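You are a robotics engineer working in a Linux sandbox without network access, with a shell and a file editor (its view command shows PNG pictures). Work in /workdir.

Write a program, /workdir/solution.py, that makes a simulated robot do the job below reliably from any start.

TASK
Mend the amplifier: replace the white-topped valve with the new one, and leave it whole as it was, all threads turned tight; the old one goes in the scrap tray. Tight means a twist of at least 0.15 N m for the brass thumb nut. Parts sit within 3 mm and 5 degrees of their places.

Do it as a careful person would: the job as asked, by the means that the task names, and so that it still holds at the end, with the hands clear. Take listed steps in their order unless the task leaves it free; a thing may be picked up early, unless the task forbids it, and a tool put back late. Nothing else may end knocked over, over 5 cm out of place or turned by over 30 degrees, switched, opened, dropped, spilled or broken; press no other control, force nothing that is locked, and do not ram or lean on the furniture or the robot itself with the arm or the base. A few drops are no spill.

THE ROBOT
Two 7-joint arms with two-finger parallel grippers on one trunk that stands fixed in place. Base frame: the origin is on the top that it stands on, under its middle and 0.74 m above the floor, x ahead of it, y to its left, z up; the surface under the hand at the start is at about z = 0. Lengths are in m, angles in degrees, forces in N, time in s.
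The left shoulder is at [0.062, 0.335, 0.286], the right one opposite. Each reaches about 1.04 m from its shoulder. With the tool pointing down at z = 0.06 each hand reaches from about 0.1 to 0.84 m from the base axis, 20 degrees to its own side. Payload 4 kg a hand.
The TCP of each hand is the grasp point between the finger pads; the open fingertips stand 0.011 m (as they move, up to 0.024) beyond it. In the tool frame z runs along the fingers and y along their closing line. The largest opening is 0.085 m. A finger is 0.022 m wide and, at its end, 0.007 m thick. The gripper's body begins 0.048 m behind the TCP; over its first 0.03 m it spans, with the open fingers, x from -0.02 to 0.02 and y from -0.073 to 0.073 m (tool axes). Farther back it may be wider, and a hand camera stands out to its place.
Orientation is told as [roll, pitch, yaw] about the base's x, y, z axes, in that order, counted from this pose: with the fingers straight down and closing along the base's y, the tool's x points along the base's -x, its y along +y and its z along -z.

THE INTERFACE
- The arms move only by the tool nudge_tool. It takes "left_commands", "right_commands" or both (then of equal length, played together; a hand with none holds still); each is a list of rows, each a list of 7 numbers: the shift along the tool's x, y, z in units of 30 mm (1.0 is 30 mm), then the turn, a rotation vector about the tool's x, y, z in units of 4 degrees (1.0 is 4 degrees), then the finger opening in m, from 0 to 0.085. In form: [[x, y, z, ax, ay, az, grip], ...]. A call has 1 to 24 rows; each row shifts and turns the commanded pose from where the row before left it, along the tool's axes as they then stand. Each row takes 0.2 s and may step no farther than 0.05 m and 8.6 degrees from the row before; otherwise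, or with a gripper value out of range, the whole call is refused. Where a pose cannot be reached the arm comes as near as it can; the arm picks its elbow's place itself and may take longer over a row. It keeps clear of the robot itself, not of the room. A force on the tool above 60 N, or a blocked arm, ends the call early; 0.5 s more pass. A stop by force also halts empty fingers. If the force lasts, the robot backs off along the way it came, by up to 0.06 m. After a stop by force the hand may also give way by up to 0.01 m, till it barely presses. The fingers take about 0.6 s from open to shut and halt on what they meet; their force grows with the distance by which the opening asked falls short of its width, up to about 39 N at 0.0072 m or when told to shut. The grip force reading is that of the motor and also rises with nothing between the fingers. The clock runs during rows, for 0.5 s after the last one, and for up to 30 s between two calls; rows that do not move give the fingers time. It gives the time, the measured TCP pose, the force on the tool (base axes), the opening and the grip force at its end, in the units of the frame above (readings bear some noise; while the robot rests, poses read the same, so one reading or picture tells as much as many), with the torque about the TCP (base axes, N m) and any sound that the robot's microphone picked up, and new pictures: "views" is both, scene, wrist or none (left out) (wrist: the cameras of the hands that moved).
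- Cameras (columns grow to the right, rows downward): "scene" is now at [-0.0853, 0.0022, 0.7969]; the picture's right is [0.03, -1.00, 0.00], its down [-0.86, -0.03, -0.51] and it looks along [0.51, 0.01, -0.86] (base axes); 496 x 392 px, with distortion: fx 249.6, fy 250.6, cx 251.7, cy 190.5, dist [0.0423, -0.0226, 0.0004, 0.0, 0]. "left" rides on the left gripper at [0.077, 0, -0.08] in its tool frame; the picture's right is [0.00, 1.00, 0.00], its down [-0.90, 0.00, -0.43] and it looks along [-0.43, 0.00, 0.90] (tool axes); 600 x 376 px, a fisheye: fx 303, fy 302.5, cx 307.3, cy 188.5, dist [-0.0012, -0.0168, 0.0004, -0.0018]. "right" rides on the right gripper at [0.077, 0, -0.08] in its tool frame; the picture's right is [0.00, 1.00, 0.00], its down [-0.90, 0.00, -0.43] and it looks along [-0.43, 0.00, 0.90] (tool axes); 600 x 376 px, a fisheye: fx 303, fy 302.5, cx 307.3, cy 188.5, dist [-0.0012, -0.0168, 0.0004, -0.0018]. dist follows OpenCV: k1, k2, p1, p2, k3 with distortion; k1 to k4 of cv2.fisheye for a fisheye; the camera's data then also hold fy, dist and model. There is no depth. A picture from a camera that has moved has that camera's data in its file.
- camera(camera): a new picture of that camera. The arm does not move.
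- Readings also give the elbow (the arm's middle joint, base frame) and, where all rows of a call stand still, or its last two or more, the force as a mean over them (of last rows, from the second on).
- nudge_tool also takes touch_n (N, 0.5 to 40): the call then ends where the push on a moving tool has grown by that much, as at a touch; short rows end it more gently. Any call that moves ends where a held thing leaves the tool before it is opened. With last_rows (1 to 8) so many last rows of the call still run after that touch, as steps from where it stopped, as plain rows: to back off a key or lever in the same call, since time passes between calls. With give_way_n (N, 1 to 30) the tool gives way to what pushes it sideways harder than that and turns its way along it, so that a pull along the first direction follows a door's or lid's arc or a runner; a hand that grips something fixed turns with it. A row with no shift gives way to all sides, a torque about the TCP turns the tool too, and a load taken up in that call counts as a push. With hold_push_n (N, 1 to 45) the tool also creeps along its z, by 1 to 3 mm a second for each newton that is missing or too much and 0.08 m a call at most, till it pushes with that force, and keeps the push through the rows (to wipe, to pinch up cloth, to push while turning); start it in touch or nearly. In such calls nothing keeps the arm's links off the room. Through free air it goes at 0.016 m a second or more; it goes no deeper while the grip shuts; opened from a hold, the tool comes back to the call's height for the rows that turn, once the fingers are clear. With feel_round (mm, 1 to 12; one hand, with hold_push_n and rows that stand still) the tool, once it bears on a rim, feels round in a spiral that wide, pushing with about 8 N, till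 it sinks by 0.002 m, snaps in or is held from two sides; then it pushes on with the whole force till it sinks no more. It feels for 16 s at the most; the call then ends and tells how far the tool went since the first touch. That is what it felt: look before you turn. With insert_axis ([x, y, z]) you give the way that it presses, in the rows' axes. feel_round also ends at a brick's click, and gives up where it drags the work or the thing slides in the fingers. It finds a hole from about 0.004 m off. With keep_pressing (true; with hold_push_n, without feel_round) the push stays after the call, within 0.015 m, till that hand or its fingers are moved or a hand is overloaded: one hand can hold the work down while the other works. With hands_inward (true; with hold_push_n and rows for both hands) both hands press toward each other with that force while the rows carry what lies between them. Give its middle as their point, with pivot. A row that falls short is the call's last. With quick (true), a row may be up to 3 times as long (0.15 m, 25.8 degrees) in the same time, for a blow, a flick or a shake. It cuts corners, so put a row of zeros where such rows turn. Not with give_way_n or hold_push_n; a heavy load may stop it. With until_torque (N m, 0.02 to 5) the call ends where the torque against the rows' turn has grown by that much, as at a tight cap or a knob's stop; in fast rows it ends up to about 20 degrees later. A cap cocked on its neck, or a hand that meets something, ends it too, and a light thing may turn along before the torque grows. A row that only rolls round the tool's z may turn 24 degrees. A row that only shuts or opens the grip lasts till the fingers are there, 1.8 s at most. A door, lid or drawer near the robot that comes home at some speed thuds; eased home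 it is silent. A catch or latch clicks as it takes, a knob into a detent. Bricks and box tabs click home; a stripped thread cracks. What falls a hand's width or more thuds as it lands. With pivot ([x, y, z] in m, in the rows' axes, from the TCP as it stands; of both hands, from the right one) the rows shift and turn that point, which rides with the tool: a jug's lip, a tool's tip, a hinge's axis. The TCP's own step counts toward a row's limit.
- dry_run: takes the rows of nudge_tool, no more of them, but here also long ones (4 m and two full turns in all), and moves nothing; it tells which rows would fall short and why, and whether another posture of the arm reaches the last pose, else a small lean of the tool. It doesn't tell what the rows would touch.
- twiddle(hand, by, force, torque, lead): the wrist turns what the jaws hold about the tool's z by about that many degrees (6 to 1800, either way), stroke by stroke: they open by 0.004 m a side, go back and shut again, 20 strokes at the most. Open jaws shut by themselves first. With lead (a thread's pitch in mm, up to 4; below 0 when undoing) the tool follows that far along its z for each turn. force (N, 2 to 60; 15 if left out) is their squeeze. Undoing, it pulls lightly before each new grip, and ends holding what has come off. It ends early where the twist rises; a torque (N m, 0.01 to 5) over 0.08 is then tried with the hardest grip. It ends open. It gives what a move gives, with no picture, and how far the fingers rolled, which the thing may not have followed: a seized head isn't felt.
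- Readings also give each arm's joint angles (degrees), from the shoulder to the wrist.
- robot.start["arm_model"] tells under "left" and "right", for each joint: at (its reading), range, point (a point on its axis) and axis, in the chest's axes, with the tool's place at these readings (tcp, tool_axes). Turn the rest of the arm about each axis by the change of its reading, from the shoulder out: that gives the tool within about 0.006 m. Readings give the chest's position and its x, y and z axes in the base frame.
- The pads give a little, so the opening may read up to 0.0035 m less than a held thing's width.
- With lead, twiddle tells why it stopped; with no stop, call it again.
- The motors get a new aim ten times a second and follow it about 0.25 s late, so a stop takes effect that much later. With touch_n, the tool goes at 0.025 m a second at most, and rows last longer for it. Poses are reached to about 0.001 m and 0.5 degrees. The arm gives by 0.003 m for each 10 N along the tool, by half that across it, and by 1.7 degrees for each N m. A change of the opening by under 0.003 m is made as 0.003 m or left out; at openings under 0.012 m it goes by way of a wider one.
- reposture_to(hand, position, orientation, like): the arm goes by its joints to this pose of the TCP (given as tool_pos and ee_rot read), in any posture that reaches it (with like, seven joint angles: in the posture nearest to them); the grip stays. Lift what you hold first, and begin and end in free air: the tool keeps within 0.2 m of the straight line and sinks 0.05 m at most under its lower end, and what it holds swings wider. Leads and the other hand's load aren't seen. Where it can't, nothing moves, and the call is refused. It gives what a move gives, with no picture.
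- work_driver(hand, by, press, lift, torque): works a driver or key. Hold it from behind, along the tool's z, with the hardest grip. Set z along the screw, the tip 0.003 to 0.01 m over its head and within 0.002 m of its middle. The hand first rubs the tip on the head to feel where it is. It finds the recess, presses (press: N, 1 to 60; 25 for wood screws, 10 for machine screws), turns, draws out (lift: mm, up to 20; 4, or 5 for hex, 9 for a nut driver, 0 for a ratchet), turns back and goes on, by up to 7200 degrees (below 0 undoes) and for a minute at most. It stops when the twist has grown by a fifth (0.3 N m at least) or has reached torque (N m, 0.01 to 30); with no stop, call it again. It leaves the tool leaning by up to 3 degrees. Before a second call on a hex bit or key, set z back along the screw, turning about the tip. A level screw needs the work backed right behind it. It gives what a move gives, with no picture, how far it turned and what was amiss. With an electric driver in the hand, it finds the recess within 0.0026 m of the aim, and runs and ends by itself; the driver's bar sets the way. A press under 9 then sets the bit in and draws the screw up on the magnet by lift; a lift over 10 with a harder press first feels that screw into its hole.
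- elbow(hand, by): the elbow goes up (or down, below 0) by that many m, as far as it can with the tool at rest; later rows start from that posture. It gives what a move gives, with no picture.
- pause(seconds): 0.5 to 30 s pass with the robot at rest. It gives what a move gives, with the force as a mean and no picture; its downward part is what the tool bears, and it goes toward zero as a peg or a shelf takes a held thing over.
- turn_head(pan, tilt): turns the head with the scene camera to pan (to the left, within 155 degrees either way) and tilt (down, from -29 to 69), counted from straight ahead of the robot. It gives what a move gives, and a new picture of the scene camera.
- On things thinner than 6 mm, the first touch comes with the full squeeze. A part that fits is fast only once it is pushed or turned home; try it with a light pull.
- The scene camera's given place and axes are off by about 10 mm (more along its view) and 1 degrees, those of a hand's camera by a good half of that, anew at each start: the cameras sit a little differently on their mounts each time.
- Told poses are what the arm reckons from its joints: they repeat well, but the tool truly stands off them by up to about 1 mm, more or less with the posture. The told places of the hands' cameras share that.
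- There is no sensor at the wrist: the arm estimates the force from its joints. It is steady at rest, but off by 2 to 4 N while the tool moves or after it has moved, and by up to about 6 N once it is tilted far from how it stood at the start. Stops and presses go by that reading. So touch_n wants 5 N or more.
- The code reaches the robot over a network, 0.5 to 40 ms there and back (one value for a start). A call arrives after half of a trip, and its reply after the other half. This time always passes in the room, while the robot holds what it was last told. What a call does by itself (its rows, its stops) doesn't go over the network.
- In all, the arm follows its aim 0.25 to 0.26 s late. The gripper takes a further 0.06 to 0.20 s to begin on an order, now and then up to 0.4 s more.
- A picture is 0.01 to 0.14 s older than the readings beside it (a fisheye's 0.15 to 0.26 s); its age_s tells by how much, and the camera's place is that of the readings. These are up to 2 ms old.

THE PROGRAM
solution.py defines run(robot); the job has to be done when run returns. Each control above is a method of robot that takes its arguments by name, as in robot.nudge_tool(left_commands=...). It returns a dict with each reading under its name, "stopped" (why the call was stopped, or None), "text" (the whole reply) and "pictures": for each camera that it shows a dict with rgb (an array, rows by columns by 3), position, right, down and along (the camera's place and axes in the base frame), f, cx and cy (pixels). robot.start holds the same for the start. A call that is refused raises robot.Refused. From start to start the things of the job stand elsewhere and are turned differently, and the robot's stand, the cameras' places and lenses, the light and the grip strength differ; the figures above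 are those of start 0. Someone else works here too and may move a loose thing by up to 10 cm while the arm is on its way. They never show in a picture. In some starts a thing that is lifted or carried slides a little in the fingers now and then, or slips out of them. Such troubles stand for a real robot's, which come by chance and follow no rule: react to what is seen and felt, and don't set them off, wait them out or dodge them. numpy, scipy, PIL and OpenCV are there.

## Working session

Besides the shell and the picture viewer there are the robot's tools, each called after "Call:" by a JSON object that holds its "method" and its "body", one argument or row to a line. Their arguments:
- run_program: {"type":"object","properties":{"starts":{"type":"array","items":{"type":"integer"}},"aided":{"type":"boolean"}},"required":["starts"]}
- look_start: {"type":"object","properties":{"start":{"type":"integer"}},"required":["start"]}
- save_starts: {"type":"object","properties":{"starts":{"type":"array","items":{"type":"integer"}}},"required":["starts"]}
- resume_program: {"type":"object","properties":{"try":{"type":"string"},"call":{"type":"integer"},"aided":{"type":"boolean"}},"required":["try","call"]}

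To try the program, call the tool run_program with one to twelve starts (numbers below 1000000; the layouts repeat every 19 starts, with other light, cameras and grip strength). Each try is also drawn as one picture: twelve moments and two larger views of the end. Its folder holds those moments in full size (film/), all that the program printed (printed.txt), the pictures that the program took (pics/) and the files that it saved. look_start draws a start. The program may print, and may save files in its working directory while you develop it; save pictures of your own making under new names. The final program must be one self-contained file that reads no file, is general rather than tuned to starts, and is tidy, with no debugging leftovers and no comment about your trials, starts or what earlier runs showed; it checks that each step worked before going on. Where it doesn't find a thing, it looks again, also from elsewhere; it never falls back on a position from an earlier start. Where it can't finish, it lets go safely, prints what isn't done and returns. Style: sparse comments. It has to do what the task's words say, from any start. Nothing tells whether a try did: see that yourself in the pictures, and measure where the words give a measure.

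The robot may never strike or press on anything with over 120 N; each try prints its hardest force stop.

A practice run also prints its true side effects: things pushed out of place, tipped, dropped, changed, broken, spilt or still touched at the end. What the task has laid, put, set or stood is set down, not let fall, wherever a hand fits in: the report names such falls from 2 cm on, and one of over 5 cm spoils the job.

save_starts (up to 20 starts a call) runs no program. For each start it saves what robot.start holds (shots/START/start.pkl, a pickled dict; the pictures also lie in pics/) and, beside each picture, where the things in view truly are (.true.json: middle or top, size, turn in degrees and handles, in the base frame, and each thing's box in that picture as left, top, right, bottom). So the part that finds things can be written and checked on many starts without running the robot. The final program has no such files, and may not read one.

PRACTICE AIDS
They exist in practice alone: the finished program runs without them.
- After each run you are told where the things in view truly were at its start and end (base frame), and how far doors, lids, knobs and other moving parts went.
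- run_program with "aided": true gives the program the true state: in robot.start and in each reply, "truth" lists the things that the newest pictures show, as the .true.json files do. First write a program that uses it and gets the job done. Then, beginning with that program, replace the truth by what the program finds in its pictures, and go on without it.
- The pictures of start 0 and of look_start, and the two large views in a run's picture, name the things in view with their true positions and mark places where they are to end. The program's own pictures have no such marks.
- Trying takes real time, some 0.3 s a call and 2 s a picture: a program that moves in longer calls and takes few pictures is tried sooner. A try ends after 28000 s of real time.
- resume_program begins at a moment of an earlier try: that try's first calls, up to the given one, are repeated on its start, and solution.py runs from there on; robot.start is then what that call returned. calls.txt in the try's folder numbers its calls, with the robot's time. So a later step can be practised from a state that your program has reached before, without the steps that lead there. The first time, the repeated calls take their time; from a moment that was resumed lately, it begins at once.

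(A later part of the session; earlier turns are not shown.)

View /workdir/v/a.png

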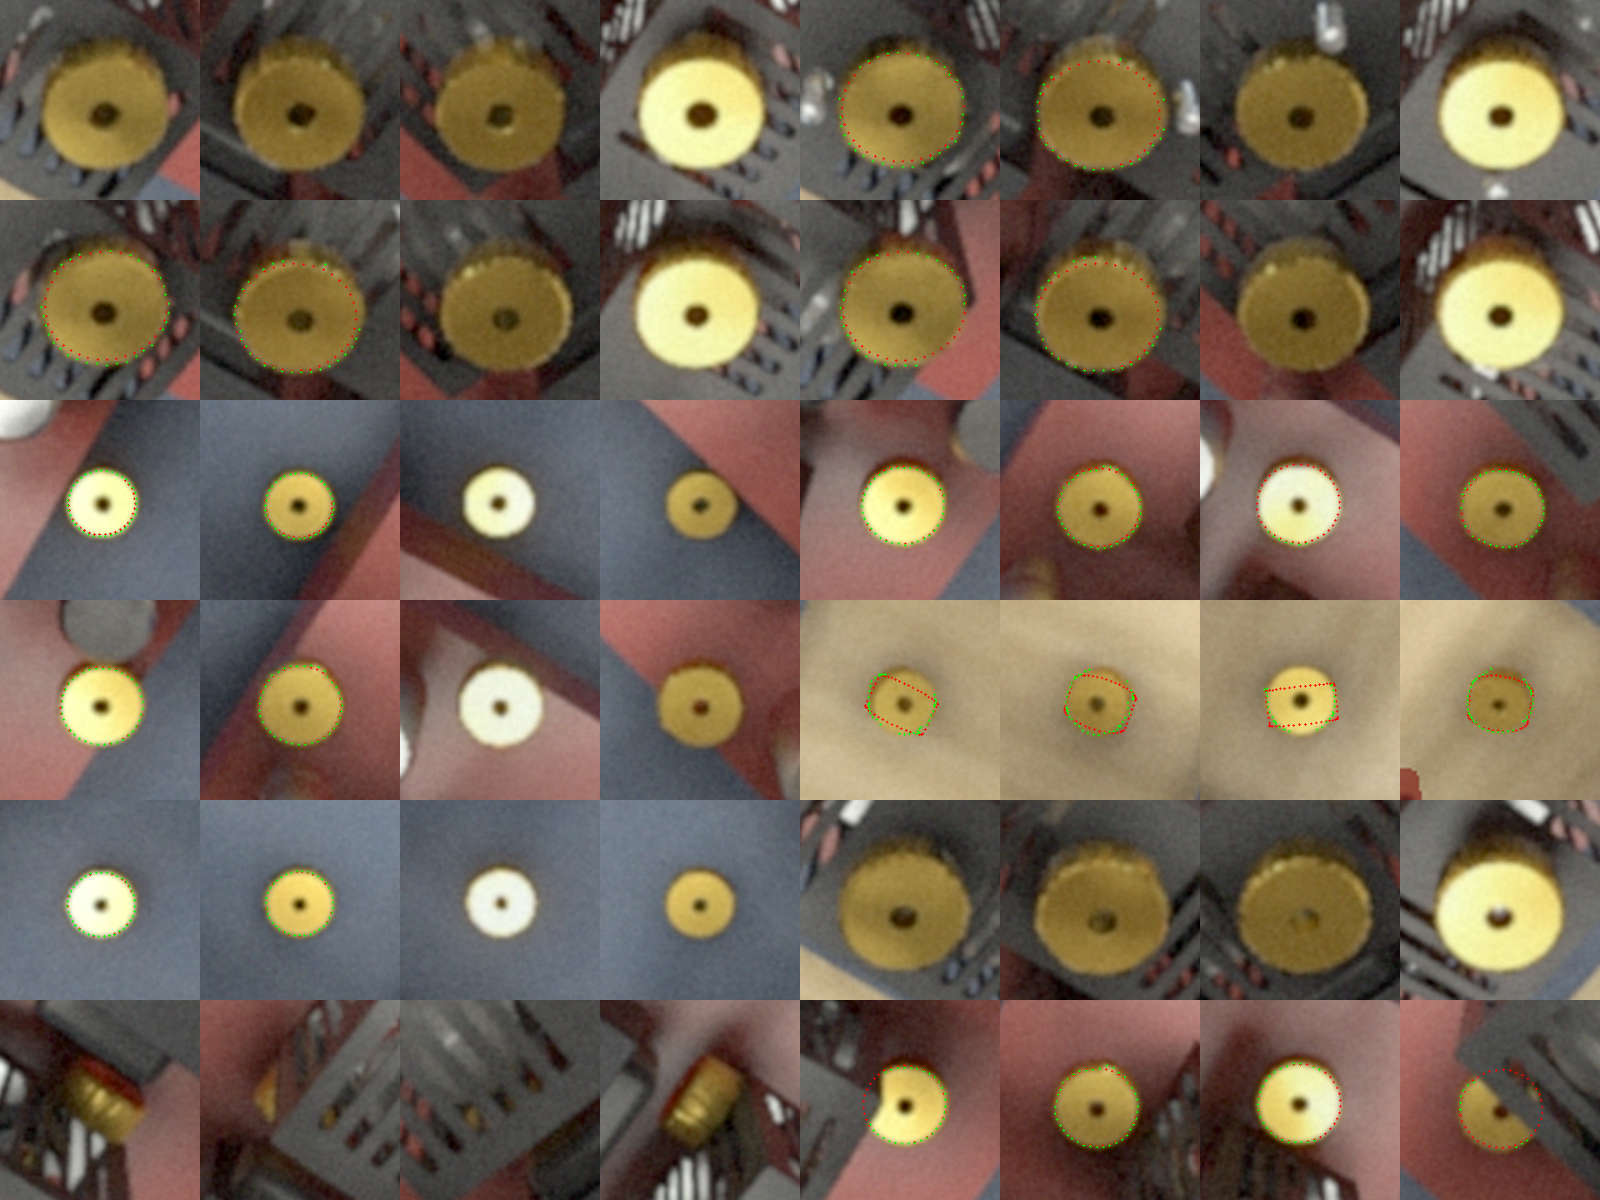

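```bash
cd /workdir; ls dev; wc -l dev/see.py dev/arm.py dev/job.py; cat dev/see.py
```

```text
arm.py
arm_nominal.py
base.py
build.sh
cases.txt
data.py
e1.py
e10.py
e11.py
e12.py
e13.py
e14.py
e15.py
e16.py
e17.py
e18.py
e2.py
e3.py
e4.py
e5.py
e6.py
e7.py
e8.py
e9.py
hist
job.py
job_nominal.py
kin.py
lg.sh
ls_truth.py
mk.sh
mont.py
off.py
rp.py
see.py
snap.py
snaps
stats.py
t1.py
t10.py
t11.py
t12.py
t2.py
t20.py
t21.py
t22.py
t23.py
t24.py
t3.py
t4.py
t5.py
t6.py
t7.py
t8.py
t9.py
view.py
wrap.py
x1.py
  592 dev/see.py
  296 dev/arm.py
  738 dev/job.py
 1626 total
import copy
import itertools
from collections import namedtuple

import cv2
import numpy as np
from scipy.spatial.transform import Rotation as Rot

X, Y, UP = np.eye(3)


# ---------------------------------------------------------------- geometry

def unit(v):
    return v / np.linalg.norm(v, axis=-1, keepdims=True)


def rot(axis, deg):
    return Rot.from_rotvec(np.asarray(axis, float) * np.radians(deg)).as_matrix()


def wrap(deg, period=360.0):
    return (deg + period / 2) % period - period / 2


def apart(a, b):
    return np.linalg.norm((a - b)[:2])


def heading(v):
    return np.degrees(np.arctan2(v[1], v[0]))


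def axes(z, x):
    """The rotation with the given z axis whose x axis is nearest to x."""
    z = unit(np.asarray(z, float))
    y = unit(np.cross(z, x))
    return np.column_stack([np.cross(y, z), y, z])


def box(xs, ys, zs):
    return np.array([[x, y, z] for x in xs for y in ys for z in zs])


def lathe(*rings):
    a = np.linspace(0, 2 * np.pi, 36, endpoint=False)
    return np.vstack([np.column_stack([r * np.cos(a), r * np.sin(a), np.full_like(a, h)]) for h, r in rings])


def lattice(corners, step):
    low, high = corners.min(0), corners.max(0)
    return box(*(np.linspace(a, b, int(np.ceil((b - a) / step)) + 1) for a, b in zip(low, high)))


def finger_boxes(gap):
    half = gap / 2
    tip = 0.011 + 0.013 * np.sqrt(min(1.0, max(0.085 - gap, 0.0) / 0.053))
    spans = ((0.011, 0.008, tip, tip - 0.012), (0.011, 0.015, tip - 0.012, tip - 0.04),
             (0.02, min(0.04, 0.073 - half), tip - 0.04, -0.06))
    return [box((-w, w), (s * half, s * (half + t)), (a, b)) for s in (-1, 1) for w, t, a, b in spans]


PALM = box((-0.02, 0.02), (-0.06, 0.06), (-0.048, -0.078))


# ---------------------------------------------------------------- colours

def ramp(x, zero, one):
    return np.clip((x - zero) / (one - zero), 0, 1)


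def light(c):
    return c.mean(-1)


def ratio(c, a, b):
    return np.log((c[..., a] + 8) / (c[..., b] + 8))


def is_board(c):
    return ramp(ratio(c, 2, 0), 0.0, 0.12) * ramp(light(c), 190, 160)


def is_wood(c):
    return ramp(ratio(c, 1, 2), 0.14, 0.22) * ramp(light(c), 45, 65)


def is_red(c):
    return ramp(ratio(c, 0, 1), 0.22, 0.35) * ramp(ratio(c, 1, 2), 0.3, 0.2)


def is_brass(c):
    glare = ramp(c[..., :2].min(-1), 240, 250)
    return np.maximum(ramp(ratio(c, 1, 2), 0.38, 0.52) * ramp(c[..., 0], 25, 45), glare)


def is_part(c):
    return (1 - is_board(c)) * (1 - is_wood(c)) * (1 - is_red(c))


def is_ground(c):
    return 1 - is_part(c)


def is_dark(c):
    return is_part(c) * ramp(light(c), 110, 80)


def is_lit(c):
    return ramp(light(c), 60, 80)


def is_anything(c):
    return np.ones(c.shape[:-1])


# ---------------------------------------------------------------- pictures

def sample(image, uv):
    flat = np.ascontiguousarray(uv.reshape(-1, 2), np.float32)
    n = len(flat)
    out = cv2.remap(image, np.resize(flat, (n // 1000 + 1, 1000, 2)), None, cv2.INTER_LINEAR)
    return out.reshape(-1, *image.shape[2:])[:n].reshape(*uv.shape[:-1], *image.shape[2:])


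class Camera:
    """What is learnt of a camera: its offset from the told pose, and its colour balance."""

    def __init__(self, gain=np.ones(3, np.float32), spread=0.006):
        self.mount, self.gain, self.spread = np.zeros(6), gain, spread


class View:
    def __init__(self, picture, camera):
        self.camera, self.raw = camera, picture['rgb'].astype(np.float32)
        self.told_R = np.column_stack([picture[k] for k in ('right', 'down', 'along')])
        self.told_t = np.array(picture['position'])
        self.f = np.array([picture['f'], picture.get('fy', picture['f'])])
        self.c = np.array([picture['cx'], picture['cy']])
        self.dist, self.fisheye = np.array(picture['dist']), picture.get('model') == 'fisheye'
        rows, columns = np.indices(self.raw.shape[:2])
        lens = np.hypot(columns - self.c[0], rows - self.c[1]) < self.f[0] * (1.05 if self.fisheye else 2.0)
        self.open = cv2.erode(lens.astype(np.uint8), np.ones((5, 5)), borderValue=0)

    @property
    def t(self):
        return self.told_t + self.told_R @ self.camera.mount[:3]

    @property
    def R(self):
        return self.told_R @ Rot.from_rotvec(self.camera.mount[3:]).as_matrix()

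    def project(self, points):
        q = (points - self.t) @ self.R
        r = np.maximum(np.hypot(q[..., 0], q[..., 1]), 1e-9)
        angle, k = np.arctan2(r, q[..., 2]), self.dist
        if self.fisheye:
            a = np.minimum(angle, 1.4) ** 2
            bent = angle * (1 + a * (k[0] + a * (k[1] + a * (k[2] + a * k[3]))))
        else:
            slope = np.tan(np.minimum(angle, 1.2))
            a = np.minimum(slope, 1.3) ** 2
            bent = slope * (1 + a * (k[0] + a * (k[1] + a * k[4])))
        return q[..., :2] * (bent / r)[..., None] * self.f + self.c

    def colour(self, uv):
        raw = sample(self.raw, uv)
        return np.maximum(raw * self.camera.gain, raw * ramp(raw, 200, 248))

    def shows(self, uv):
        return sample(self.open, uv) > 0

    def hide(self, points):
        ahead = points[unit(points - self.t) @ self.R[:, 2] > 0.15]
        if len(ahead):
            hull = cv2.convexHull(np.round(self.project(ahead)).astype(np.int32))
            cv2.fillConvexPoly(self.open, hull, 0)
            cv2.polylines(self.open, [hull], True, 0, 5)

    def seen_from(self, p, R, camera):
        """The same picture told in the frame (p, R), with another camera's unknowns."""
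        view = copy.copy(self)
        view.told_t, view.told_R, view.camera = (self.t - p) @ R, R.T @ self.R, camera
        return view

    def without(self, things):
        view = copy.copy(self)
        view.open = self.open.copy()
        for thing in things:
            for part in thing.bulk:
                view.hide(thing.at(lattice(part, 0.025)))
        return view

    def hide_hand(self, p, R, gap):
        for part in finger_boxes(gap) + [PALM]:
            self.hide(p + lattice(part, 0.015) @ R.T)

    def plan(self, centre, radius, cell):
        """The picture laid out on the level plane round centre, x down the rows and y along them."""
        s = np.arange(-radius, radius + cell / 2, cell)
        grid = centre + np.stack(np.meshgrid(s, s, [0.0], indexing='ij'), -1)[:, :, 0]
        uv = self.project(grid)
        return grid, self.colour(uv), self.shows(uv)


def locate(view, likeness, centre, radius, core, size, cell=0.002, step=10):
    """The best place and yaw for an oblong that is like this over its core and unlike it beyond its size."""
    reach = np.hypot(*size) / 2 + 0.012
    grid, colours, shown = view.plan(centre, radius + reach, cell)
    shown = shown.astype(np.float32)
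    like = likeness(colours) * shown
    near = np.linalg.norm(grid - centre, axis=-1) <= radius
    s = np.arange(-int(reach / cell), int(reach / cell) + 1) * cell
    best = -1.0, centre, 0.0
    for yaw in np.arange(-90, 90, step):
        uv = np.abs(np.stack(np.meshgrid(s, s, indexing='ij'), -1) @ rot(UP, yaw)[:2, :2])
        inner = np.all(uv <= np.array(core) / 2, -1)
        ring = np.all(uv <= np.array(size) / 2 + 0.012, -1) & np.any(uv > np.array(size) / 2, -1)
        inside, outside = (cv2.filter2D(like, -1, k / k.sum()) / np.maximum(cv2.filter2D(shown, -1, k / k.sum()), least)
                           for k, least in ((inner, 0.75), (ring, 0.3)))
        score = near * (inside - outside)
        at = np.unravel_index(np.argmax(score), score.shape)
        if score[at] > best[0]:
            best = score[at], grid[at], yaw
    return best


# ---------------------------------------------------------------- outline fitting

def plain_tone(c):
    return c @ np.array([[1 / 3, 1, 0.5], [1 / 3, 0, -1], [1 / 3, -1, 0.5]], np.float32)


def shadeless_tone(c):
    return np.stack([light(c), 80 * ratio(c, 0, 2)], -1)


class Solid:
    """A convex shape, with the tests for the colours just inside and just outside its outline."""

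    def __init__(self, vertices, inner, outer, spacing, contrast=15, tone=plain_tone):
        self.vertices, self.spacing = vertices, spacing
        self.inner, self.outer, self.contrast, self.tone = inner, outer, contrast, tone

    def outline(self, eye):
        q = self.vertices - eye
        flat = q @ axes(q.mean(0), [0.6, 0.7, 0.01])
        flat = flat[:, :2] / np.maximum(flat[:, 2:], 1e-3)
        ring = self.vertices[cv2.convexHull(1000 * flat.astype(np.float32), returnPoints=False)[:, 0]]
        steps = np.roll(ring, -1, 0) - ring
        ends = np.cumsum(np.linalg.norm(steps, axis=1))
        s = np.arange(self.spacing / 2, ends[-1], self.spacing)
        i = np.searchsorted(ends, s)
        along = unit(steps[i])
        return ring[i] + steps[i] - along * (ends[i] - s)[:, None], along


class Thing:
    """A pose, with solids to see it by, boxes to keep clear of, and the ways in which a fit may move it."""

    def __init__(self, solids, p, R, free=(0, 1, 5), bulk=()):
        self.solids, self.p, self.R, self.free, self.bulk = solids, np.array(p, float), R, list(free), bulk

    def at(self, local):
        return self.p + np.asarray(local) @ self.R.T

    def carried(self, p, R):
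        return Thing(self.solids, p + R @ self.p, R @ self.R, self.free, self.bulk)

    def relative(self, p, R):
        return self.carried(-p @ R, R.T)

    def above(self, z):
        """What of an upright thing is higher than z."""
        cut = [-np.inf, -np.inf, z - self.p[2]]
        return Thing([], self.p, self.R, bulk=[np.maximum(part, cut) for part in self.bulk if part[:, 2].max() > cut[2]])

    def distance(self, points):
        local = (points - self.p) @ self.R
        out = np.array([np.maximum(b.min(0) - local, local - b.max(0)) for b in self.bulk])
        return (np.linalg.norm(np.maximum(out, 0), axis=-1) + np.minimum(out.max(-1), 0)).min(0)

    @property
    def middle(self):
        return self.at(self.bulk[0].mean(0))

    @property
    def yaw(self):
        return heading(self.R[:, 0])


class Post(Thing):
    """An upright part of the robot, from whose axis a hand has to keep that far."""

    def __init__(self, foot, keep_off):
        super().__init__([], np.r_[foot[:2], 0], np.eye(3), bulk=[box((-0.042, 0.042), (-0.042, 0.042), (0, 0.34))])
        self.keep_off = keep_off

    def distance(self, points):
        return np.linalg.norm((points - self.p)[:, :2], axis=1) - self.keep_off


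SCALE = np.array([0.001] * 3 + [0.01] * 3)
CLOSE = 0.06


def edges(view, thing, solid, reach):
    """Outline points of the solid, with the picture's edges within reach of them and the normals there."""
    local, along = solid.outline((view.t - thing.p) @ thing.R)
    uv = view.project(thing.at(local))
    tangent = unit(view.project(thing.at(local + 1e-4 * along)) - uv)
    normal = tangent[:, ::-1] * [1, -1]
    s = np.arange(-reach - 3, reach + 3.1, 0.5)
    strip = uv[:, None] + normal[:, None] * s[:, None]
    c = sum(view.colour(strip + k * tangent[:, None]) for k in (-1, 0, 1)) / 3
    tone = solid.tone(c)
    step = np.linalg.norm(tone[:, 3:-7] + tone[:, 4:-6] - tone[:, 6:-4] - tone[:, 7:-3], axis=-1) / 2
    a, b, d = step[:, :-2], step[:, 1:-1], step[:, 2:]
    fitting = (solid.inner(c[:, 1:-11]) > 0.5) & (solid.outer(c[:, 11:-1]) > 0.5) & view.shows(strip[:, 6:-6])
    strength = b * fitting * (b >= a) * (b >= d)
    best = np.arange(len(uv)), np.argmax(strength, 1)
    shift = s[6 + best[1]] + 0.25 * (d - a)[best] / np.maximum((2 * b - a - d)[best], 1e-3)
    ok = strength[best] > solid.contrast
    return local[ok], (uv + normal * shift[:, None])[ok], normal[ok]


def fit(views, things, reaches=(8, 4, 2.5, 2.5), camera=None):
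    """Moves the things, and the camera if given, onto the edges; returns how many edge points bear out each solid."""
    def misses(step):
        rest = step
        for t, (p, R) in zip(things, poses):
            d = np.zeros(6)
            d[t.free], rest = rest[:len(t.free)] * SCALE[t.free], rest[len(t.free):]
            t.p, t.R = p + d[:3], Rot.from_rotvec(d[3:]).as_matrix() @ R
        if camera:
            camera.mount = mount + rest * SCALE
        gaps = [np.sum((v.project(t.at(local)) - found) * normal, 1) for v, t, _, local, found, normal in marks]
        return np.concatenate(gaps + ([camera.mount / camera.spread] if camera else []))

    count = sum(len(t.free) for t in things) + 6 * bool(camera)
    for reach in reaches:
        marks = [(v, t, s, *edges(v, t, s, reach)) for v in views for t in things for s in t.solids]
        poses, mount = [(t.p, t.R) for t in things], camera and camera.mount
        n = sum(len(mark[3]) for mark in marks)
        miss, step = misses(np.zeros(count)), np.zeros(count)
        slopes = np.column_stack([(misses(0.01 * e) - miss) / 0.01 for e in np.eye(count)])
        weight = np.full(len(miss), 0.2)
        for width in np.geomspace(reach, reach / 5, 8):
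            weight[:n] = 1 / (1 + ((miss + slopes @ step)[:n] / width) ** 2)
            weighed = slopes.T * weight
            step = -np.linalg.solve(weighed @ slopes + 0.05 * np.eye(count), weighed @ miss)
        near = iter(np.abs(misses(step)) < 1)
    support = {s: 0 for t in things for s in t.solids}
    for _, _, solid, local, _, _ in marks:
        support[solid] += sum(int(next(near)) for _ in local)
    return support


def borne_out(views, thing):
    """The share of the thing's outline, as far as it is in view, that lies on edges of the pictures."""
    found = shown = 0
    for view in views:
        outline = np.vstack([solid.outline((view.t - thing.p) @ thing.R)[0] for solid in thing.solids])
        shown += max(view.shows(view.project(thing.at(outline))).sum(), len(outline) / 3)
        found += sum(len(edges(view, thing, solid, 1.5)[0]) for solid in thing.solids)
    return found / shown


def best_borne_out(views, options, near, least):
    """The likeliest of the options, or None; less is asked of one far from where the cameras looked."""
    best = max(options, key=lambda thing: borne_out(views, thing), default=None)
    note('best', best and np.r_[best.middle, best.yaw], np.array(sorted(round(borne_out(views, o), 2) for o in options)[::-1][:27:3]))
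    return best if best and borne_out(views, best) > least * (1 if apart(best.middle, near) < CLOSE else 0.6) else None


def fits_round(views, guesses, spread):
    """Fits begun at each guess and on all sides of it."""
    shifts = box((0, -spread, spread), (0, -spread, spread), (0,))
    options = [guess.carried(shift, np.eye(3)) for guess in guesses if guess for shift in shifts]
    for thing in options:
        fit(views, [thing], (8, 5, 3, 2.5))
    return options


# ---------------------------------------------------------------- the things of the job

BOARD_TOP, CHASSIS_TOP, CAGE_TOP, STUD_TOP, TRAY_FLOOR, TRAY_RIM = 0.009, 0.065, 0.145, 0.159, 0.013, 0.033
NUT_WIDTH, NUT_HEIGHT, NUT_PITCH, NUT_TURNS = 0.0252, 0.013, 0.0008, 6.0
CAGE_WIDTH, CAGE_HEIGHT = 0.05, 0.08
BASE_WIDTH, GLASS_WIDTH, VALVE_LENGTH, VALVE_SEAT, SOCKET_SPACING = 0.032, 0.0287, 0.083, 0.055, 0.068
VALVE_MIDDLE = 0.04

BOARD = Solid(box((-0.13, 0.13), (-0.28, 0.28), (0, BOARD_TOP)), is_board, is_wood, 0.012)
CHASSIS = Solid(box((-0.0415, 0.1096), (-0.116, 0.116), (0.02, CHASSIS_TOP)), is_red, is_board, 0.006)
PANEL = Solid(box((-0.0415, -0.02), (-0.105, 0.105), (0.056,)), is_red, is_wood, 0.008)
NUT = Solid(lathe((NUT_HEIGHT, 0.0124)), is_brass, is_anything, 0.002, 30)
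NUT_BODY = Solid(lathe((0, NUT_WIDTH / 2), (NUT_HEIGHT, NUT_WIDTH / 2)), is_brass, lambda c: 1 - is_brass(c), 0.002)
CAGE = Solid(box((-0.025, 0.025), (-0.059, 0.059), (0, CAGE_HEIGHT)), is_part, is_ground, 0.003, 10)
TRAY = Solid(box((-0.0435, 0.0435), (-0.061, 0.061), (TRAY_RIM,)), is_anything, is_ground, 0.004, 25)
DOME = [(0.0687 + 0.0143 * np.sin(a), 0.0143 * np.cos(a)) for a in np.linspace(0, 1.5, 6)]
BASE = Solid(lathe((0.014, 0.016), (0.034, 0.016)), is_dark, is_ground, 0.0015, 7, shadeless_tone)
PINS = Solid(lathe((0.003, 0.0098), (0.014, 0.0098)), is_part, is_ground, 0.002, 7, shadeless_tone)
GLASS = Solid(lathe((0.034, 0.0143), *DOME), lambda c: 1 - is_board(c), is_ground, 0.002, 7, shadeless_tone)
RAISED_BASE = Solid(BASE.vertices, lambda c: 1 - is_lit(c), is_lit, 0.001, 20)
SPIGOT = Solid(lathe((0, 0.003), (0.002, 0.004), (0.014, 0.004)), lambda c: 1 - is_lit(c), is_lit, 0.001, 20)
KEY_STRIPE, SOCKET_MARK = np.linspace((0.018, 0.016), (0.031, 0.016), 8), np.linspace((0.014, 0.0172), (0.014, 0.0205), 8)


def new_board(p, yaw):
    return Thing([BOARD], np.r_[p[:2], 0], rot(UP, yaw), bulk=[BOARD.vertices])


def new_amplifier(p, yaw):
    """Its origin is under the stud and its x axis points away from the knobs."""
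    return Thing([CHASSIS, PANEL], np.r_[p[:2], 0], rot(UP, yaw),
                 bulk=[box((-0.053, 0.11), (-0.115, 0.115), (0, CHASSIS_TOP)),
                       box((-0.003, 0.003), (-0.003, 0.003), (0, STUD_TOP)),
                       box((-0.016, 0.016), (-0.05, 0.05), (0, VALVE_SEAT + VALVE_LENGTH)),
                       box((0.047, 0.097), (0.024, 0.096), (0, 0.124)),
                       box((0.047, 0.097), (-0.059, -0.003), (0, 0.11)),
                       box((0.06, 0.082), (-0.101, -0.079), (0, 0.114))])


def new_nut(p):
    return Thing([NUT], p, np.eye(3), (0, 1), [NUT_BODY.vertices])


def nut_on_rim(p, yaw):
    R = axes(rot(UP, yaw) @ X, UP)
    return Thing([NUT_BODY], p + NUT_WIDTH / 2 * UP - NUT_HEIGHT / 2 * R[:, 2], R, bulk=[NUT_BODY.vertices])


def new_cage(p, yaw):
    return Thing([CAGE], p, rot(UP, yaw), bulk=[CAGE.vertices])


def new_tray(p, yaw):
    return Thing([TRAY], np.r_[p[:2], 0], rot(UP, yaw), bulk=[box((-0.0425, 0.0425), (-0.06, 0.06), (0, TRAY_RIM))])


def new_valve(p, R):
    """Its origin is the spigot's tip, its z axis points to the dome and its x axis to the key, once that is known."""
    return Thing([PINS, BASE, GLASS], p, R, range(6), [box((-0.016, 0.016), (-0.016, 0.016), (0, VALVE_LENGTH))])


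def balance(camera, views, board):
    """Sets the camera's gain from the colours on the two sides of the board's edge."""
    marks = [(v, *edges(v, board, BOARD, 2.5)[1:]) for v in views]
    inner, outer = (np.median(np.vstack([v.colour(uv + k * n) for v, uv, n in marks]), 0) for k in (-6, 6))
    camera.gain = camera.gain * (np.array([115, 114, 103]) / np.sqrt(inner * outer)).astype(np.float32)


def floor_under(points, *things):
    """The height of the upright things' tops, or of the bench, at each point's place."""
    tops = [np.zeros(len(points))]
    for thing in things:
        local = (points - thing.p) @ thing.R
        for low, high in ((part.min(0), part.max(0)) for part in thing.bulk):
            tops.append((thing.p[2] + high[2]) * np.all(((local > low - 0.001) & (local < high + 0.001))[:, :2], axis=1))
    return np.max(tops, 0)


def spot_board(view):
    def is_bluish(c):
        return ramp(ratio(c, 2, 0), -0.2, -0.05) * ramp(light(c), 150, 120)

    score, p, yaw = locate(view, is_bluish, np.array([0.35, 0, BOARD_TOP]), 0.45, (0.26, 0.56), (0.26, 0.56), 0.006, 4)
    return new_board(p, yaw) if score > 0.3 else None


def spot_amplifier(view, near, yaw):
    centre = np.r_[near[:2], CHASSIS_TOP]
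    score, p, found = locate(view, is_red, centre, 0.16, (0.15, 0.23), (0.154, 0.234), 0.003, 3)
    yaw += wrap(found - yaw, 180)
    return new_amplifier(p - rot(UP, yaw) @ X * 0.034, yaw) if score > 0.15 else None


def spot_nut(views, near, supports):
    """Fits it flat and on its rim, at each height where something is there to bear it."""
    best = 0.0, None, views
    for floor in {0.0} | {thing.p[2] + part[:, 2].max() for thing in supports for part in thing.bulk}:
        clear = [view.without([thing.above(floor + NUT_HEIGHT) for thing in supports]) for view in views]
        for view in clear:
            score, p, _ = locate(view, is_brass, np.r_[near[:2], floor + NUT_HEIGHT], 0.2, (0.014, 0.014), (0.034, 0.034), step=180)
            p = np.r_[p[:2], floor]
            if score > 0.5 and floor in floor_under(p + box((-0.005, 0.005), (-0.005, 0.005), (0,)), *supports):
                for nut in fits_round(clear, [new_nut(p)] + [nut_on_rim(p, yaw) for yaw in (0, 60, 120)], 0.004):
                    best = max(best, (borne_out(clear, nut), nut, clear), key=lambda option: option[0])
    return best[1] and best_borne_out(best[2], [best[1]], near, 0.55)


def spot_cage(view, near, board):
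    score, p, yaw = locate(view, is_part, np.r_[near[:2], 0.05], 0.2, (0.045, 0.11), (0.095, 0.16), 0.003, 6)
    return new_cage(np.r_[p[:2], floor_under(p[None], board)], yaw) if score > 0.45 else None


def spot_tray(view, near):
    score, p, yaw = locate(view, is_part, np.r_[near[:2], 0.027], 0.25, (0.08, 0.115), (0.09, 0.125), 0.003, 5)
    return new_tray(p, yaw) if score > 0.45 else None


def settle(valve, board):
    """Lays the valve down as it would rest on the board, the bench or the step between them."""
    h = np.r_[0.003, np.linspace(0.014, 0.074, 31)]
    radius = np.where(h < 0.01, 0.0098, np.where(h < 0.0341, 0.016, 0.0143))
    lowest = radius + floor_under(valve.at(h[:, None] * UP), board)
    height, slope = min(((lowest - s * (h - VALVE_MIDDLE)).max(), s) for s in np.linspace(-0.3, 0.3, 61))
    middle = np.r_[valve.at(VALVE_MIDDLE * UP)[:2], height]
    valve.R = axes(unit(valve.R[:, 2] * [1, 1, 0]) + slope * UP, UP)
    valve.p = middle - VALVE_MIDDLE * valve.R[:, 2]


def surface(views, valve, points, normals):
    """The colours at those of the valve's points that face a camera."""
    seen = [(v, v.project(valve.at(points[unit(normals) @ valve.R.T @ unit(v.t - valve.p) > 0.3]))) for v in views]
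    return np.vstack([v.colour(uv)[v.shows(uv)] for v, uv in seen] + [np.zeros(3)])


def brownness(views, valve, low, high):
    rings = lathe(*((h, 0.015) for h in np.linspace(low, high, 6)))
    return np.median(ratio(surface(views, valve, rings, rings * [1, 1, 0]), 0, 1))


def top_level(views, valve):
    """How light the valve's dome is."""
    rings = lathe(*DOME[1:])
    return np.median(light(surface(views, valve, rings, rings - DOME[0][0] * UP)))


def fit_lying_valve(views, middle, axis, board):
    """Fits it either way round; the brown base tells which is right."""
    options = []
    for way in (axis, -axis):
        valve = new_valve(middle - VALVE_MIDDLE * way, axes(way, UP))
        valve.free = [0, 1, 5]
        for reaches in ((12, 8), (5, 3), (2.5,)):
            settle(valve, board)
            support = fit(views, [valve], reaches)
        lead = brownness(views, valve, 0.016, 0.032) - brownness(views, valve, 0.04, 0.07)
        options.append((lead + 0.002 * support[BASE] / len(views), valve))
    return max(options, key=lambda option: option[0])[1]


def spot_valve(views, near, board):
    spots = [locate(view, is_dark, np.r_[near[:2], 0.021], 0.22, (0.064, 0.016), (0.095, 0.04)) for view in views]
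    note('valve spots', [round(float(s[0]), 2) for s in spots])
    options = [fit_lying_valve(views, p, rot(UP, yaw) @ X, board) for score, p, yaw in spots if score > 0.6]
    return best_borne_out(views, options, near, 0.25)


def see_through(views, points):
    """The share of the points behind which the chassis, the board or the bench shows."""
    uvs = [(view, view.project(points)) for view in views]
    return np.mean(np.concatenate([is_ground(view.colour(uv))[view.shows(uv)] for view, uv in uvs] + [[1.0]]))


def still_there(view, thing):
    """Whether a look from close by shows the thing where it is thought to be."""
    seen = copy.copy(thing)
    fit([view], [seen], (20, 12, 6, 3))
    note('close', seen.p - thing.p, seen.yaw - thing.yaw, borne_out([view], seen))
    return apart(seen.p, thing.p) < 0.006 and borne_out([view], seen) > 0.15


def holds_valve(view, tray):
    """Whether the dark base of a valve shows inside the tray."""
    points = tray.at(box(np.arange(-0.034, 0.035, 0.002), np.arange(-0.05, 0.051, 0.002), (TRAY_FLOOR + BASE_WIDTH / 2,)))
    uv = view.project(points.reshape(35, 51, 3))
    dark = (1 - is_lit(view.colour(uv))) * view.shows(uv)
    note('dark in tray', cv2.blur(dark, (8, 8), borderType=cv2.BORDER_CONSTANT).max())
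    return cv2.blur(dark, (8, 8), borderType=cv2.BORDER_CONSTANT).max() > 0.85


def line_angle(views, valve, profile, contrast):
    """Where round the valve a white line of that profile runs, in degrees from its x axis; None if it is not seen."""
    angles = np.arange(0, 360, 2)
    normals = np.array([rot(UP, a) @ X for a in angles])
    points = valve.at(normals[:, None] * profile[:, 1:] + profile[:, :1] * UP)
    best = contrast, None
    for view in views:
        uv = view.project(points)
        level = np.percentile(light(view.colour(uv)), 30, axis=1)
        level = (np.roll(level, 1) + level + np.roll(level, -1)) / 3
        facing = np.sum(normals @ valve.R.T * unit(view.t - points[:, 0]), 1)
        ridge = level - np.maximum(np.roll(level, 7), np.roll(level, -7))
        ridge *= (facing > 0.4) * (view.shows(uv).mean(1) > 0.7)
        if ridge.max() > best[0]:
            around = np.arange(-5, 6)
            weight = np.maximum(ridge[(np.argmax(ridge) + around) % len(angles)] - ridge.max() / 2, 0)
            best = ridge.max(), wrap(angles[np.argmax(ridge)] + 2 * (weight @ around) / weight.sum())
    note('ridge', np.array(best))
    return best[1]
```

```bash
cd /workdir; cat dev/arm.py
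```

```text
# ---------------------------------------------------------------- arms

DOWN = np.diag([-1.0, 1.0, -1.0])
WIDE = 0.085
HAND_LENGTH, UPPER_ARM, FOREARM = 0.3095, 0.4208, 0.3143
READY, PARKED = [50, -3, 0, 108, 0, 75], [20, -28, 0, 48, 0, 105]

Load = namedtuple('Load', 'name thing width')


class Trouble(Exception):
    pass


def require(condition, complaint):
    if not condition:
        raise Trouble(complaint)


def turn_between(A, B):
    return Rot.from_matrix(A.T @ B).as_rotvec(degrees=True)


def angle_between(A, B):
    return np.linalg.norm(turn_between(A, B))


class Chain:
    def __init__(self, model, origin, chest_axes):
        chest = np.array(chest_axes).T
        self.at, self.limit = np.array(model['at']), np.array(model['range'])
        self.point = np.array(model['point']) @ chest.T + origin
        self.axis = unit(np.array(model['axis']) @ chest.T)
        self.tcp, self.tool = chest @ model['tcp'] + origin, chest @ np.array(model['tool_axes']).T
        self.shoulder = self.point[1]
        self.roll_sign = np.sign(self.axis[6] @ self.tool[:, 2])

    def forward(self, q):
        R, t, points, directions = np.eye(3), np.zeros(3), [], []
        turns = Rot.from_rotvec(self.axis * np.radians(q - self.at)[:, None]).as_matrix()
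        for p, a, T in zip(self.point, self.axis, turns):
            points.append(R @ p + t)
            directions.append(R @ a)
            R, t = R @ T, t + R @ (p - T @ p)
        return R @ self.tcp + t, R @ self.tool, np.array(points), np.array(directions)

    def posture(self, p, R):
        """The elbow-up joint angles nearest to the pose, and their ease: below 0 out of reach, 1 well within it."""
        w = p - HAND_LENGTH * R[:, 2] - self.shoulder
        span = np.linalg.norm(w)
        d = np.clip(span, 0.26, 0.722)
        lean = np.arccos(w[2] / span) - np.arccos((UPPER_ARM**2 + d * d - FOREARM**2) / (2 * UPPER_ARM * d))
        bend = np.pi - np.arccos((UPPER_ARM**2 + FOREARM**2 - d * d) / (2 * UPPER_ARM * FOREARM))
        q = np.array([heading(w) * np.sign(self.axis[0, 2]), np.degrees(lean), 0, np.degrees(bend), 0, 0, 0])
        _, straight, _, a = self.forward(q)
        B = np.column_stack([a[4], a[5], np.cross(a[4], a[5])])
        q[4:] = Rot.from_matrix(B.T @ R @ straight.T @ B).as_euler('XYX', degrees=True) * [1, 1, np.sign(a[4] @ a[6])]
        return q, min(1, (0.722 - span) / 0.04, (span - 0.26) / 0.04, (150 - abs(q[4])) / 30,
                      (q[5] - 8) / 15, (113 - q[5]) / 15, (168 - abs(q[6])) / 35)


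class Link:
    def __init__(self, robot):
        self.robot, self.state, self.snaps = robot, dict(robot.start), 0
        self.arms = Arm(self, 'left'), Arm(self, 'right')
        self.posts = [Post(np.zeros(3), 0.04)] + [Post(arm.chain.point[0], 0.06) for arm in self.arms]

    def away(self, p):
        """The place nearest to p where a hand can turn freely beside the robot's posts."""
        for post in self.posts:
            p = p + unit((p - post.p) * [1, 1, 0]) * max(0.11 - post.distance(p[None])[0], 0)
        return p

    def call(self, name, **arguments):
        try:
            reply = getattr(self.robot, name)(**arguments)
        except self.robot.Refused as refusal:
            raise Trouble(f'{name} was refused: {refusal}') from None
        self.state.update(reply)
        self.snaps += any(line.startswith('heard') and 'snap' in line for line in reply['text'].splitlines())
        for arm in self.arms:
            if arm.load and not arm.holding:
                raise Trouble(f'the {arm.load.name} slipped out of the {arm.side} hand')
        return reply


class Arm:
    def __init__(self, link, side):
        start = link.state
        self.link, self.side, self.camera = link, side, Camera()
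        self.chain = Chain(start['arm_model'][side], np.array(start['chest position']), start['chest axes'])
        self.grip, self.load = WIDE, None
        self.sync()

    def read(self, name):
        return np.array(self.link.state[f'{self.side}_{name}'])

    @property
    def p(self):
        return self.read('tool_pos')

    @property
    def R(self):
        return Rot.from_euler('xyz', self.read('ee_rot'), degrees=True).as_matrix() @ DOWN

    @property
    def q(self):
        return self.read('joint angles')

    @property
    def gap(self):
        return float(self.read('finger_gap'))

    @property
    def parked(self):
        return self.p[2] > 0.6

    @property
    def holding(self):
        return self.load is not None and self.gap > self.load.width - 0.008

    @property
    def carried(self):
        return self.load.thing.carried(self.p, self.R)

    def placing(self, place):
        """The hand's pose with its load at that place."""
        R = place.R @ self.load.thing.R.T
        return place.p - R @ self.load.thing.p, R

    def sync(self):
        self.aim_p, self.aim_R = self.p, self.R

    def ease(self, p, R):
        return self.chain.posture(p, R)[1]

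    def rolled(self, p, R, wrist):
        """R rolled about the fingers so that the last joint stands at this angle."""
        return R @ rot(UP, (wrist - self.chain.posture(p, R)[0][6]) * self.chain.roll_sign)

    def leaned(self, p, R):
        """R leaned toward or away from the shoulder by as little as brings p within reach."""
        across = unit(np.cross(p - self.chain.shoulder, UP))
        options = [rot(across, sign * deg) @ R for deg in range(0, 45, 4) for sign in (1, -1)]
        return next((T for T in options if self.ease(p, T) > 0.2), R)

    def upright(self, p, wrist=0.0):
        return self.rolled(p, self.leaned(p, self.rolled(p, DOWN, 0.0)), wrist)

    def follow(self, poses, **options):
        """Runs the tool through the poses; returns why it stopped, or None."""
        for first in range(0, len(poses), 24):
            rows = []
            for p, R in poses[first:first + 24]:
                step = np.r_[self.aim_R.T @ (p - self.aim_p) / 0.03, turn_between(self.aim_R, R) / 4, self.grip]
                rows.append(step.tolist())
                self.aim_p, self.aim_R = p, R
            stopped = self.link.call('nudge_tool', **{f'{self.side}_commands': rows}, **options)['stopped']
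            if stopped or 'hold_push_n' in options:
                self.sync()
            if stopped:
                return stopped
        return None

    def line(self, p, R=None, step=0.04, **options):
        turn = turn_between(self.aim_R, self.aim_R if R is None else R)
        n = int(max(np.linalg.norm(p - self.aim_p) / step, np.linalg.norm(turn) / 8.4)) + 1
        shares = np.arange(1, n + 1) / n
        return self.follow([(self.aim_p + s * (p - self.aim_p), self.aim_R @ rot(turn, s)) for s in shares], **options)

    def arrive(self, p, R, within):
        for _ in range(3):
            if np.linalg.norm(self.p - p) < within and angle_between(self.R, R) < 600 * within:
                return
            self.sync()
            if self.line(p, R):
                break
        if np.linalg.norm(self.p - p) > within + 0.002 or angle_between(self.R, R) > 600 * within + 1:
            self.sync()
            raise Trouble(f'the {self.side} hand did not get where it was sent')

    def move(self, p, R=None, step=0.04, within=0.003):
        R = self.aim_R if R is None else R
        stopped = self.line(p, R, step)
        require(not stopped, stopped)
        self.arrive(p, R, within)

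    def path(self, p, R):
        """Poses along the straight line to p, turning the way that the wrist joints allow."""
        start, goal = self.chain.posture(self.aim_p, self.aim_R)[0], self.chain.posture(p, R)[0]
        start[4:] = self.q[4:] + wrap(start[4:] - self.q[4:])
        turns = [self.chain.forward(q)[1] for q in np.linspace(start, goal, 21)]
        fastest = 20 * max(angle_between(A, B) for A, B in zip(turns, turns[1:]))
        n = int(max(np.linalg.norm(p - self.aim_p) / 0.04, fastest / 7.8)) + 1
        places, postures = np.linspace(self.aim_p, p, n + 1)[1:], np.linspace(start, goal, n + 1)[1:]
        return [(at, self.chain.forward(q)[1]) for at, q in zip(places, postures)]

    def travel(self, p, R, within=0.003):
        stopped = self.follow(self.path(p, R))
        require(not stopped, stopped)
        self.arrive(p, R, within)

    def swing(self, joints, wrist):
        """Goes by the joints into the posture."""
        q = np.r_[joints, np.clip(wrist, -150, 150)]
        p, R = self.chain.forward(q)[:2]
        angles = Rot.from_matrix(R @ DOWN).as_euler('xyz', degrees=True)
        stopped = self.link.call('reposture_to', hand=self.side, position=p.tolist(), orientation=angles.tolist(),
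                                 like=q.tolist())['stopped']
        self.sync()
        require(not stopped, stopped)

    def rise(self, z):
        """Goes up to no less than z, and out from beside a post."""
        above = np.r_[self.aim_p[:2], max(z, self.aim_p[2])]
        for p in (above, self.link.away(above)):
            if np.linalg.norm(p - self.aim_p) > 0.004:
                self.move(p, self.leaned(p, self.aim_R), step=0.025, within=0.015)

    def cross(self, p, R, z=0.21, within=0.003):
        """Goes up, over at no less than z, and down to the pose."""
        above = np.r_[p[:2], max(z, p[2])]
        clear = self.link.away(above)
        goal = self.chain.posture(clear + 0.04 * UP, self.leaned(clear + 0.04 * UP, R))[0]
        if self.parked:
            self.swing(READY, self.q[6] + np.clip(goal[6] - self.q[6], -60, 60))
        self.rise(z)
        twisted = abs(self.q[2]) > 60 and all(arm is self or arm.parked for arm in self.link.arms)
        if twisted or min(self.ease(*pose) for pose in self.path(clear, self.leaned(clear, R))) < 0:
            self.rise(z + 0.04)
            try:
                self.swing(goal[:6], goal[6])
            except Trouble:
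                self.rise(0.3)
                self.swing(READY, self.q[6])
                self.swing(goal[:6], goal[6])
        for stage, onward in ((clear, above), (above, p)):
            if np.linalg.norm(stage - onward) > 0.001:
                self.travel(stage, self.leaned(stage, R), within=0.02)
        self.travel(p, R, within)

    def park(self):
        if not self.parked:
            self.rise(0.26)
            self.swing(READY, self.q[6])
            self.swing(PARKED, self.q[6])

    def wait(self, rows=1, **options):
        return self.follow([(self.aim_p, self.aim_R)] * rows, **options)

    def spin(self, deg, advance=0.0, **options):
        n = int(abs(deg) / 11.7) + 1
        p, R = self.aim_p, self.aim_R
        return self.follow([(p + s * advance * R[:, 2], R @ rot(UP, s * deg)) for s in np.arange(1, n + 1) / n], **options)

    def feel(self, p, step=0.002, force=7):
        """Goes toward p till something is touched, and tells whether it was."""
        for attempt in range(5):
            before = self.p
            if not self.line(p, step=step, touch_n=force):
                return False
            if attempt and np.linalg.norm(self.p - before) < 0.0015:
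                break
        return True

    def open(self, gap):
        self.load = None
        if self.grip != gap:
            self.grip = gap
            self.wait()

    def shut(self, width):
        self.grip = 0.0
        self.wait()
        require(abs(self.gap - width) < 0.002, f'the {self.side} hand shut to {self.gap:.4f} m instead of {width} m')

    def take(self, name, thing, width):
        """Shuts on the thing, which the jaws centre and square up between them."""
        self.shut(width)
        held = thing.relative(self.p, self.R)
        held.p[1], held.R = 0.0, axes(held.R[:, 2] * [1, 0, 1], held.R[:, 0])
        self.load = Load(name, held, width)

    def back_off(self, by, step=0.015):
        self.move(self.aim_p - by * self.aim_R[:, 2], step=step, within=0.01)

    def picture(self):
        self.link.call('pause', seconds=0.5)
        return View(self.link.call('camera', camera=self.side)['pictures'][self.side], self.camera)

    def look(self):
        view = self.picture()
        view.hide_hand(self.p, self.R, self.gap)
        return view.without([self.carried]) if self.load else view
```

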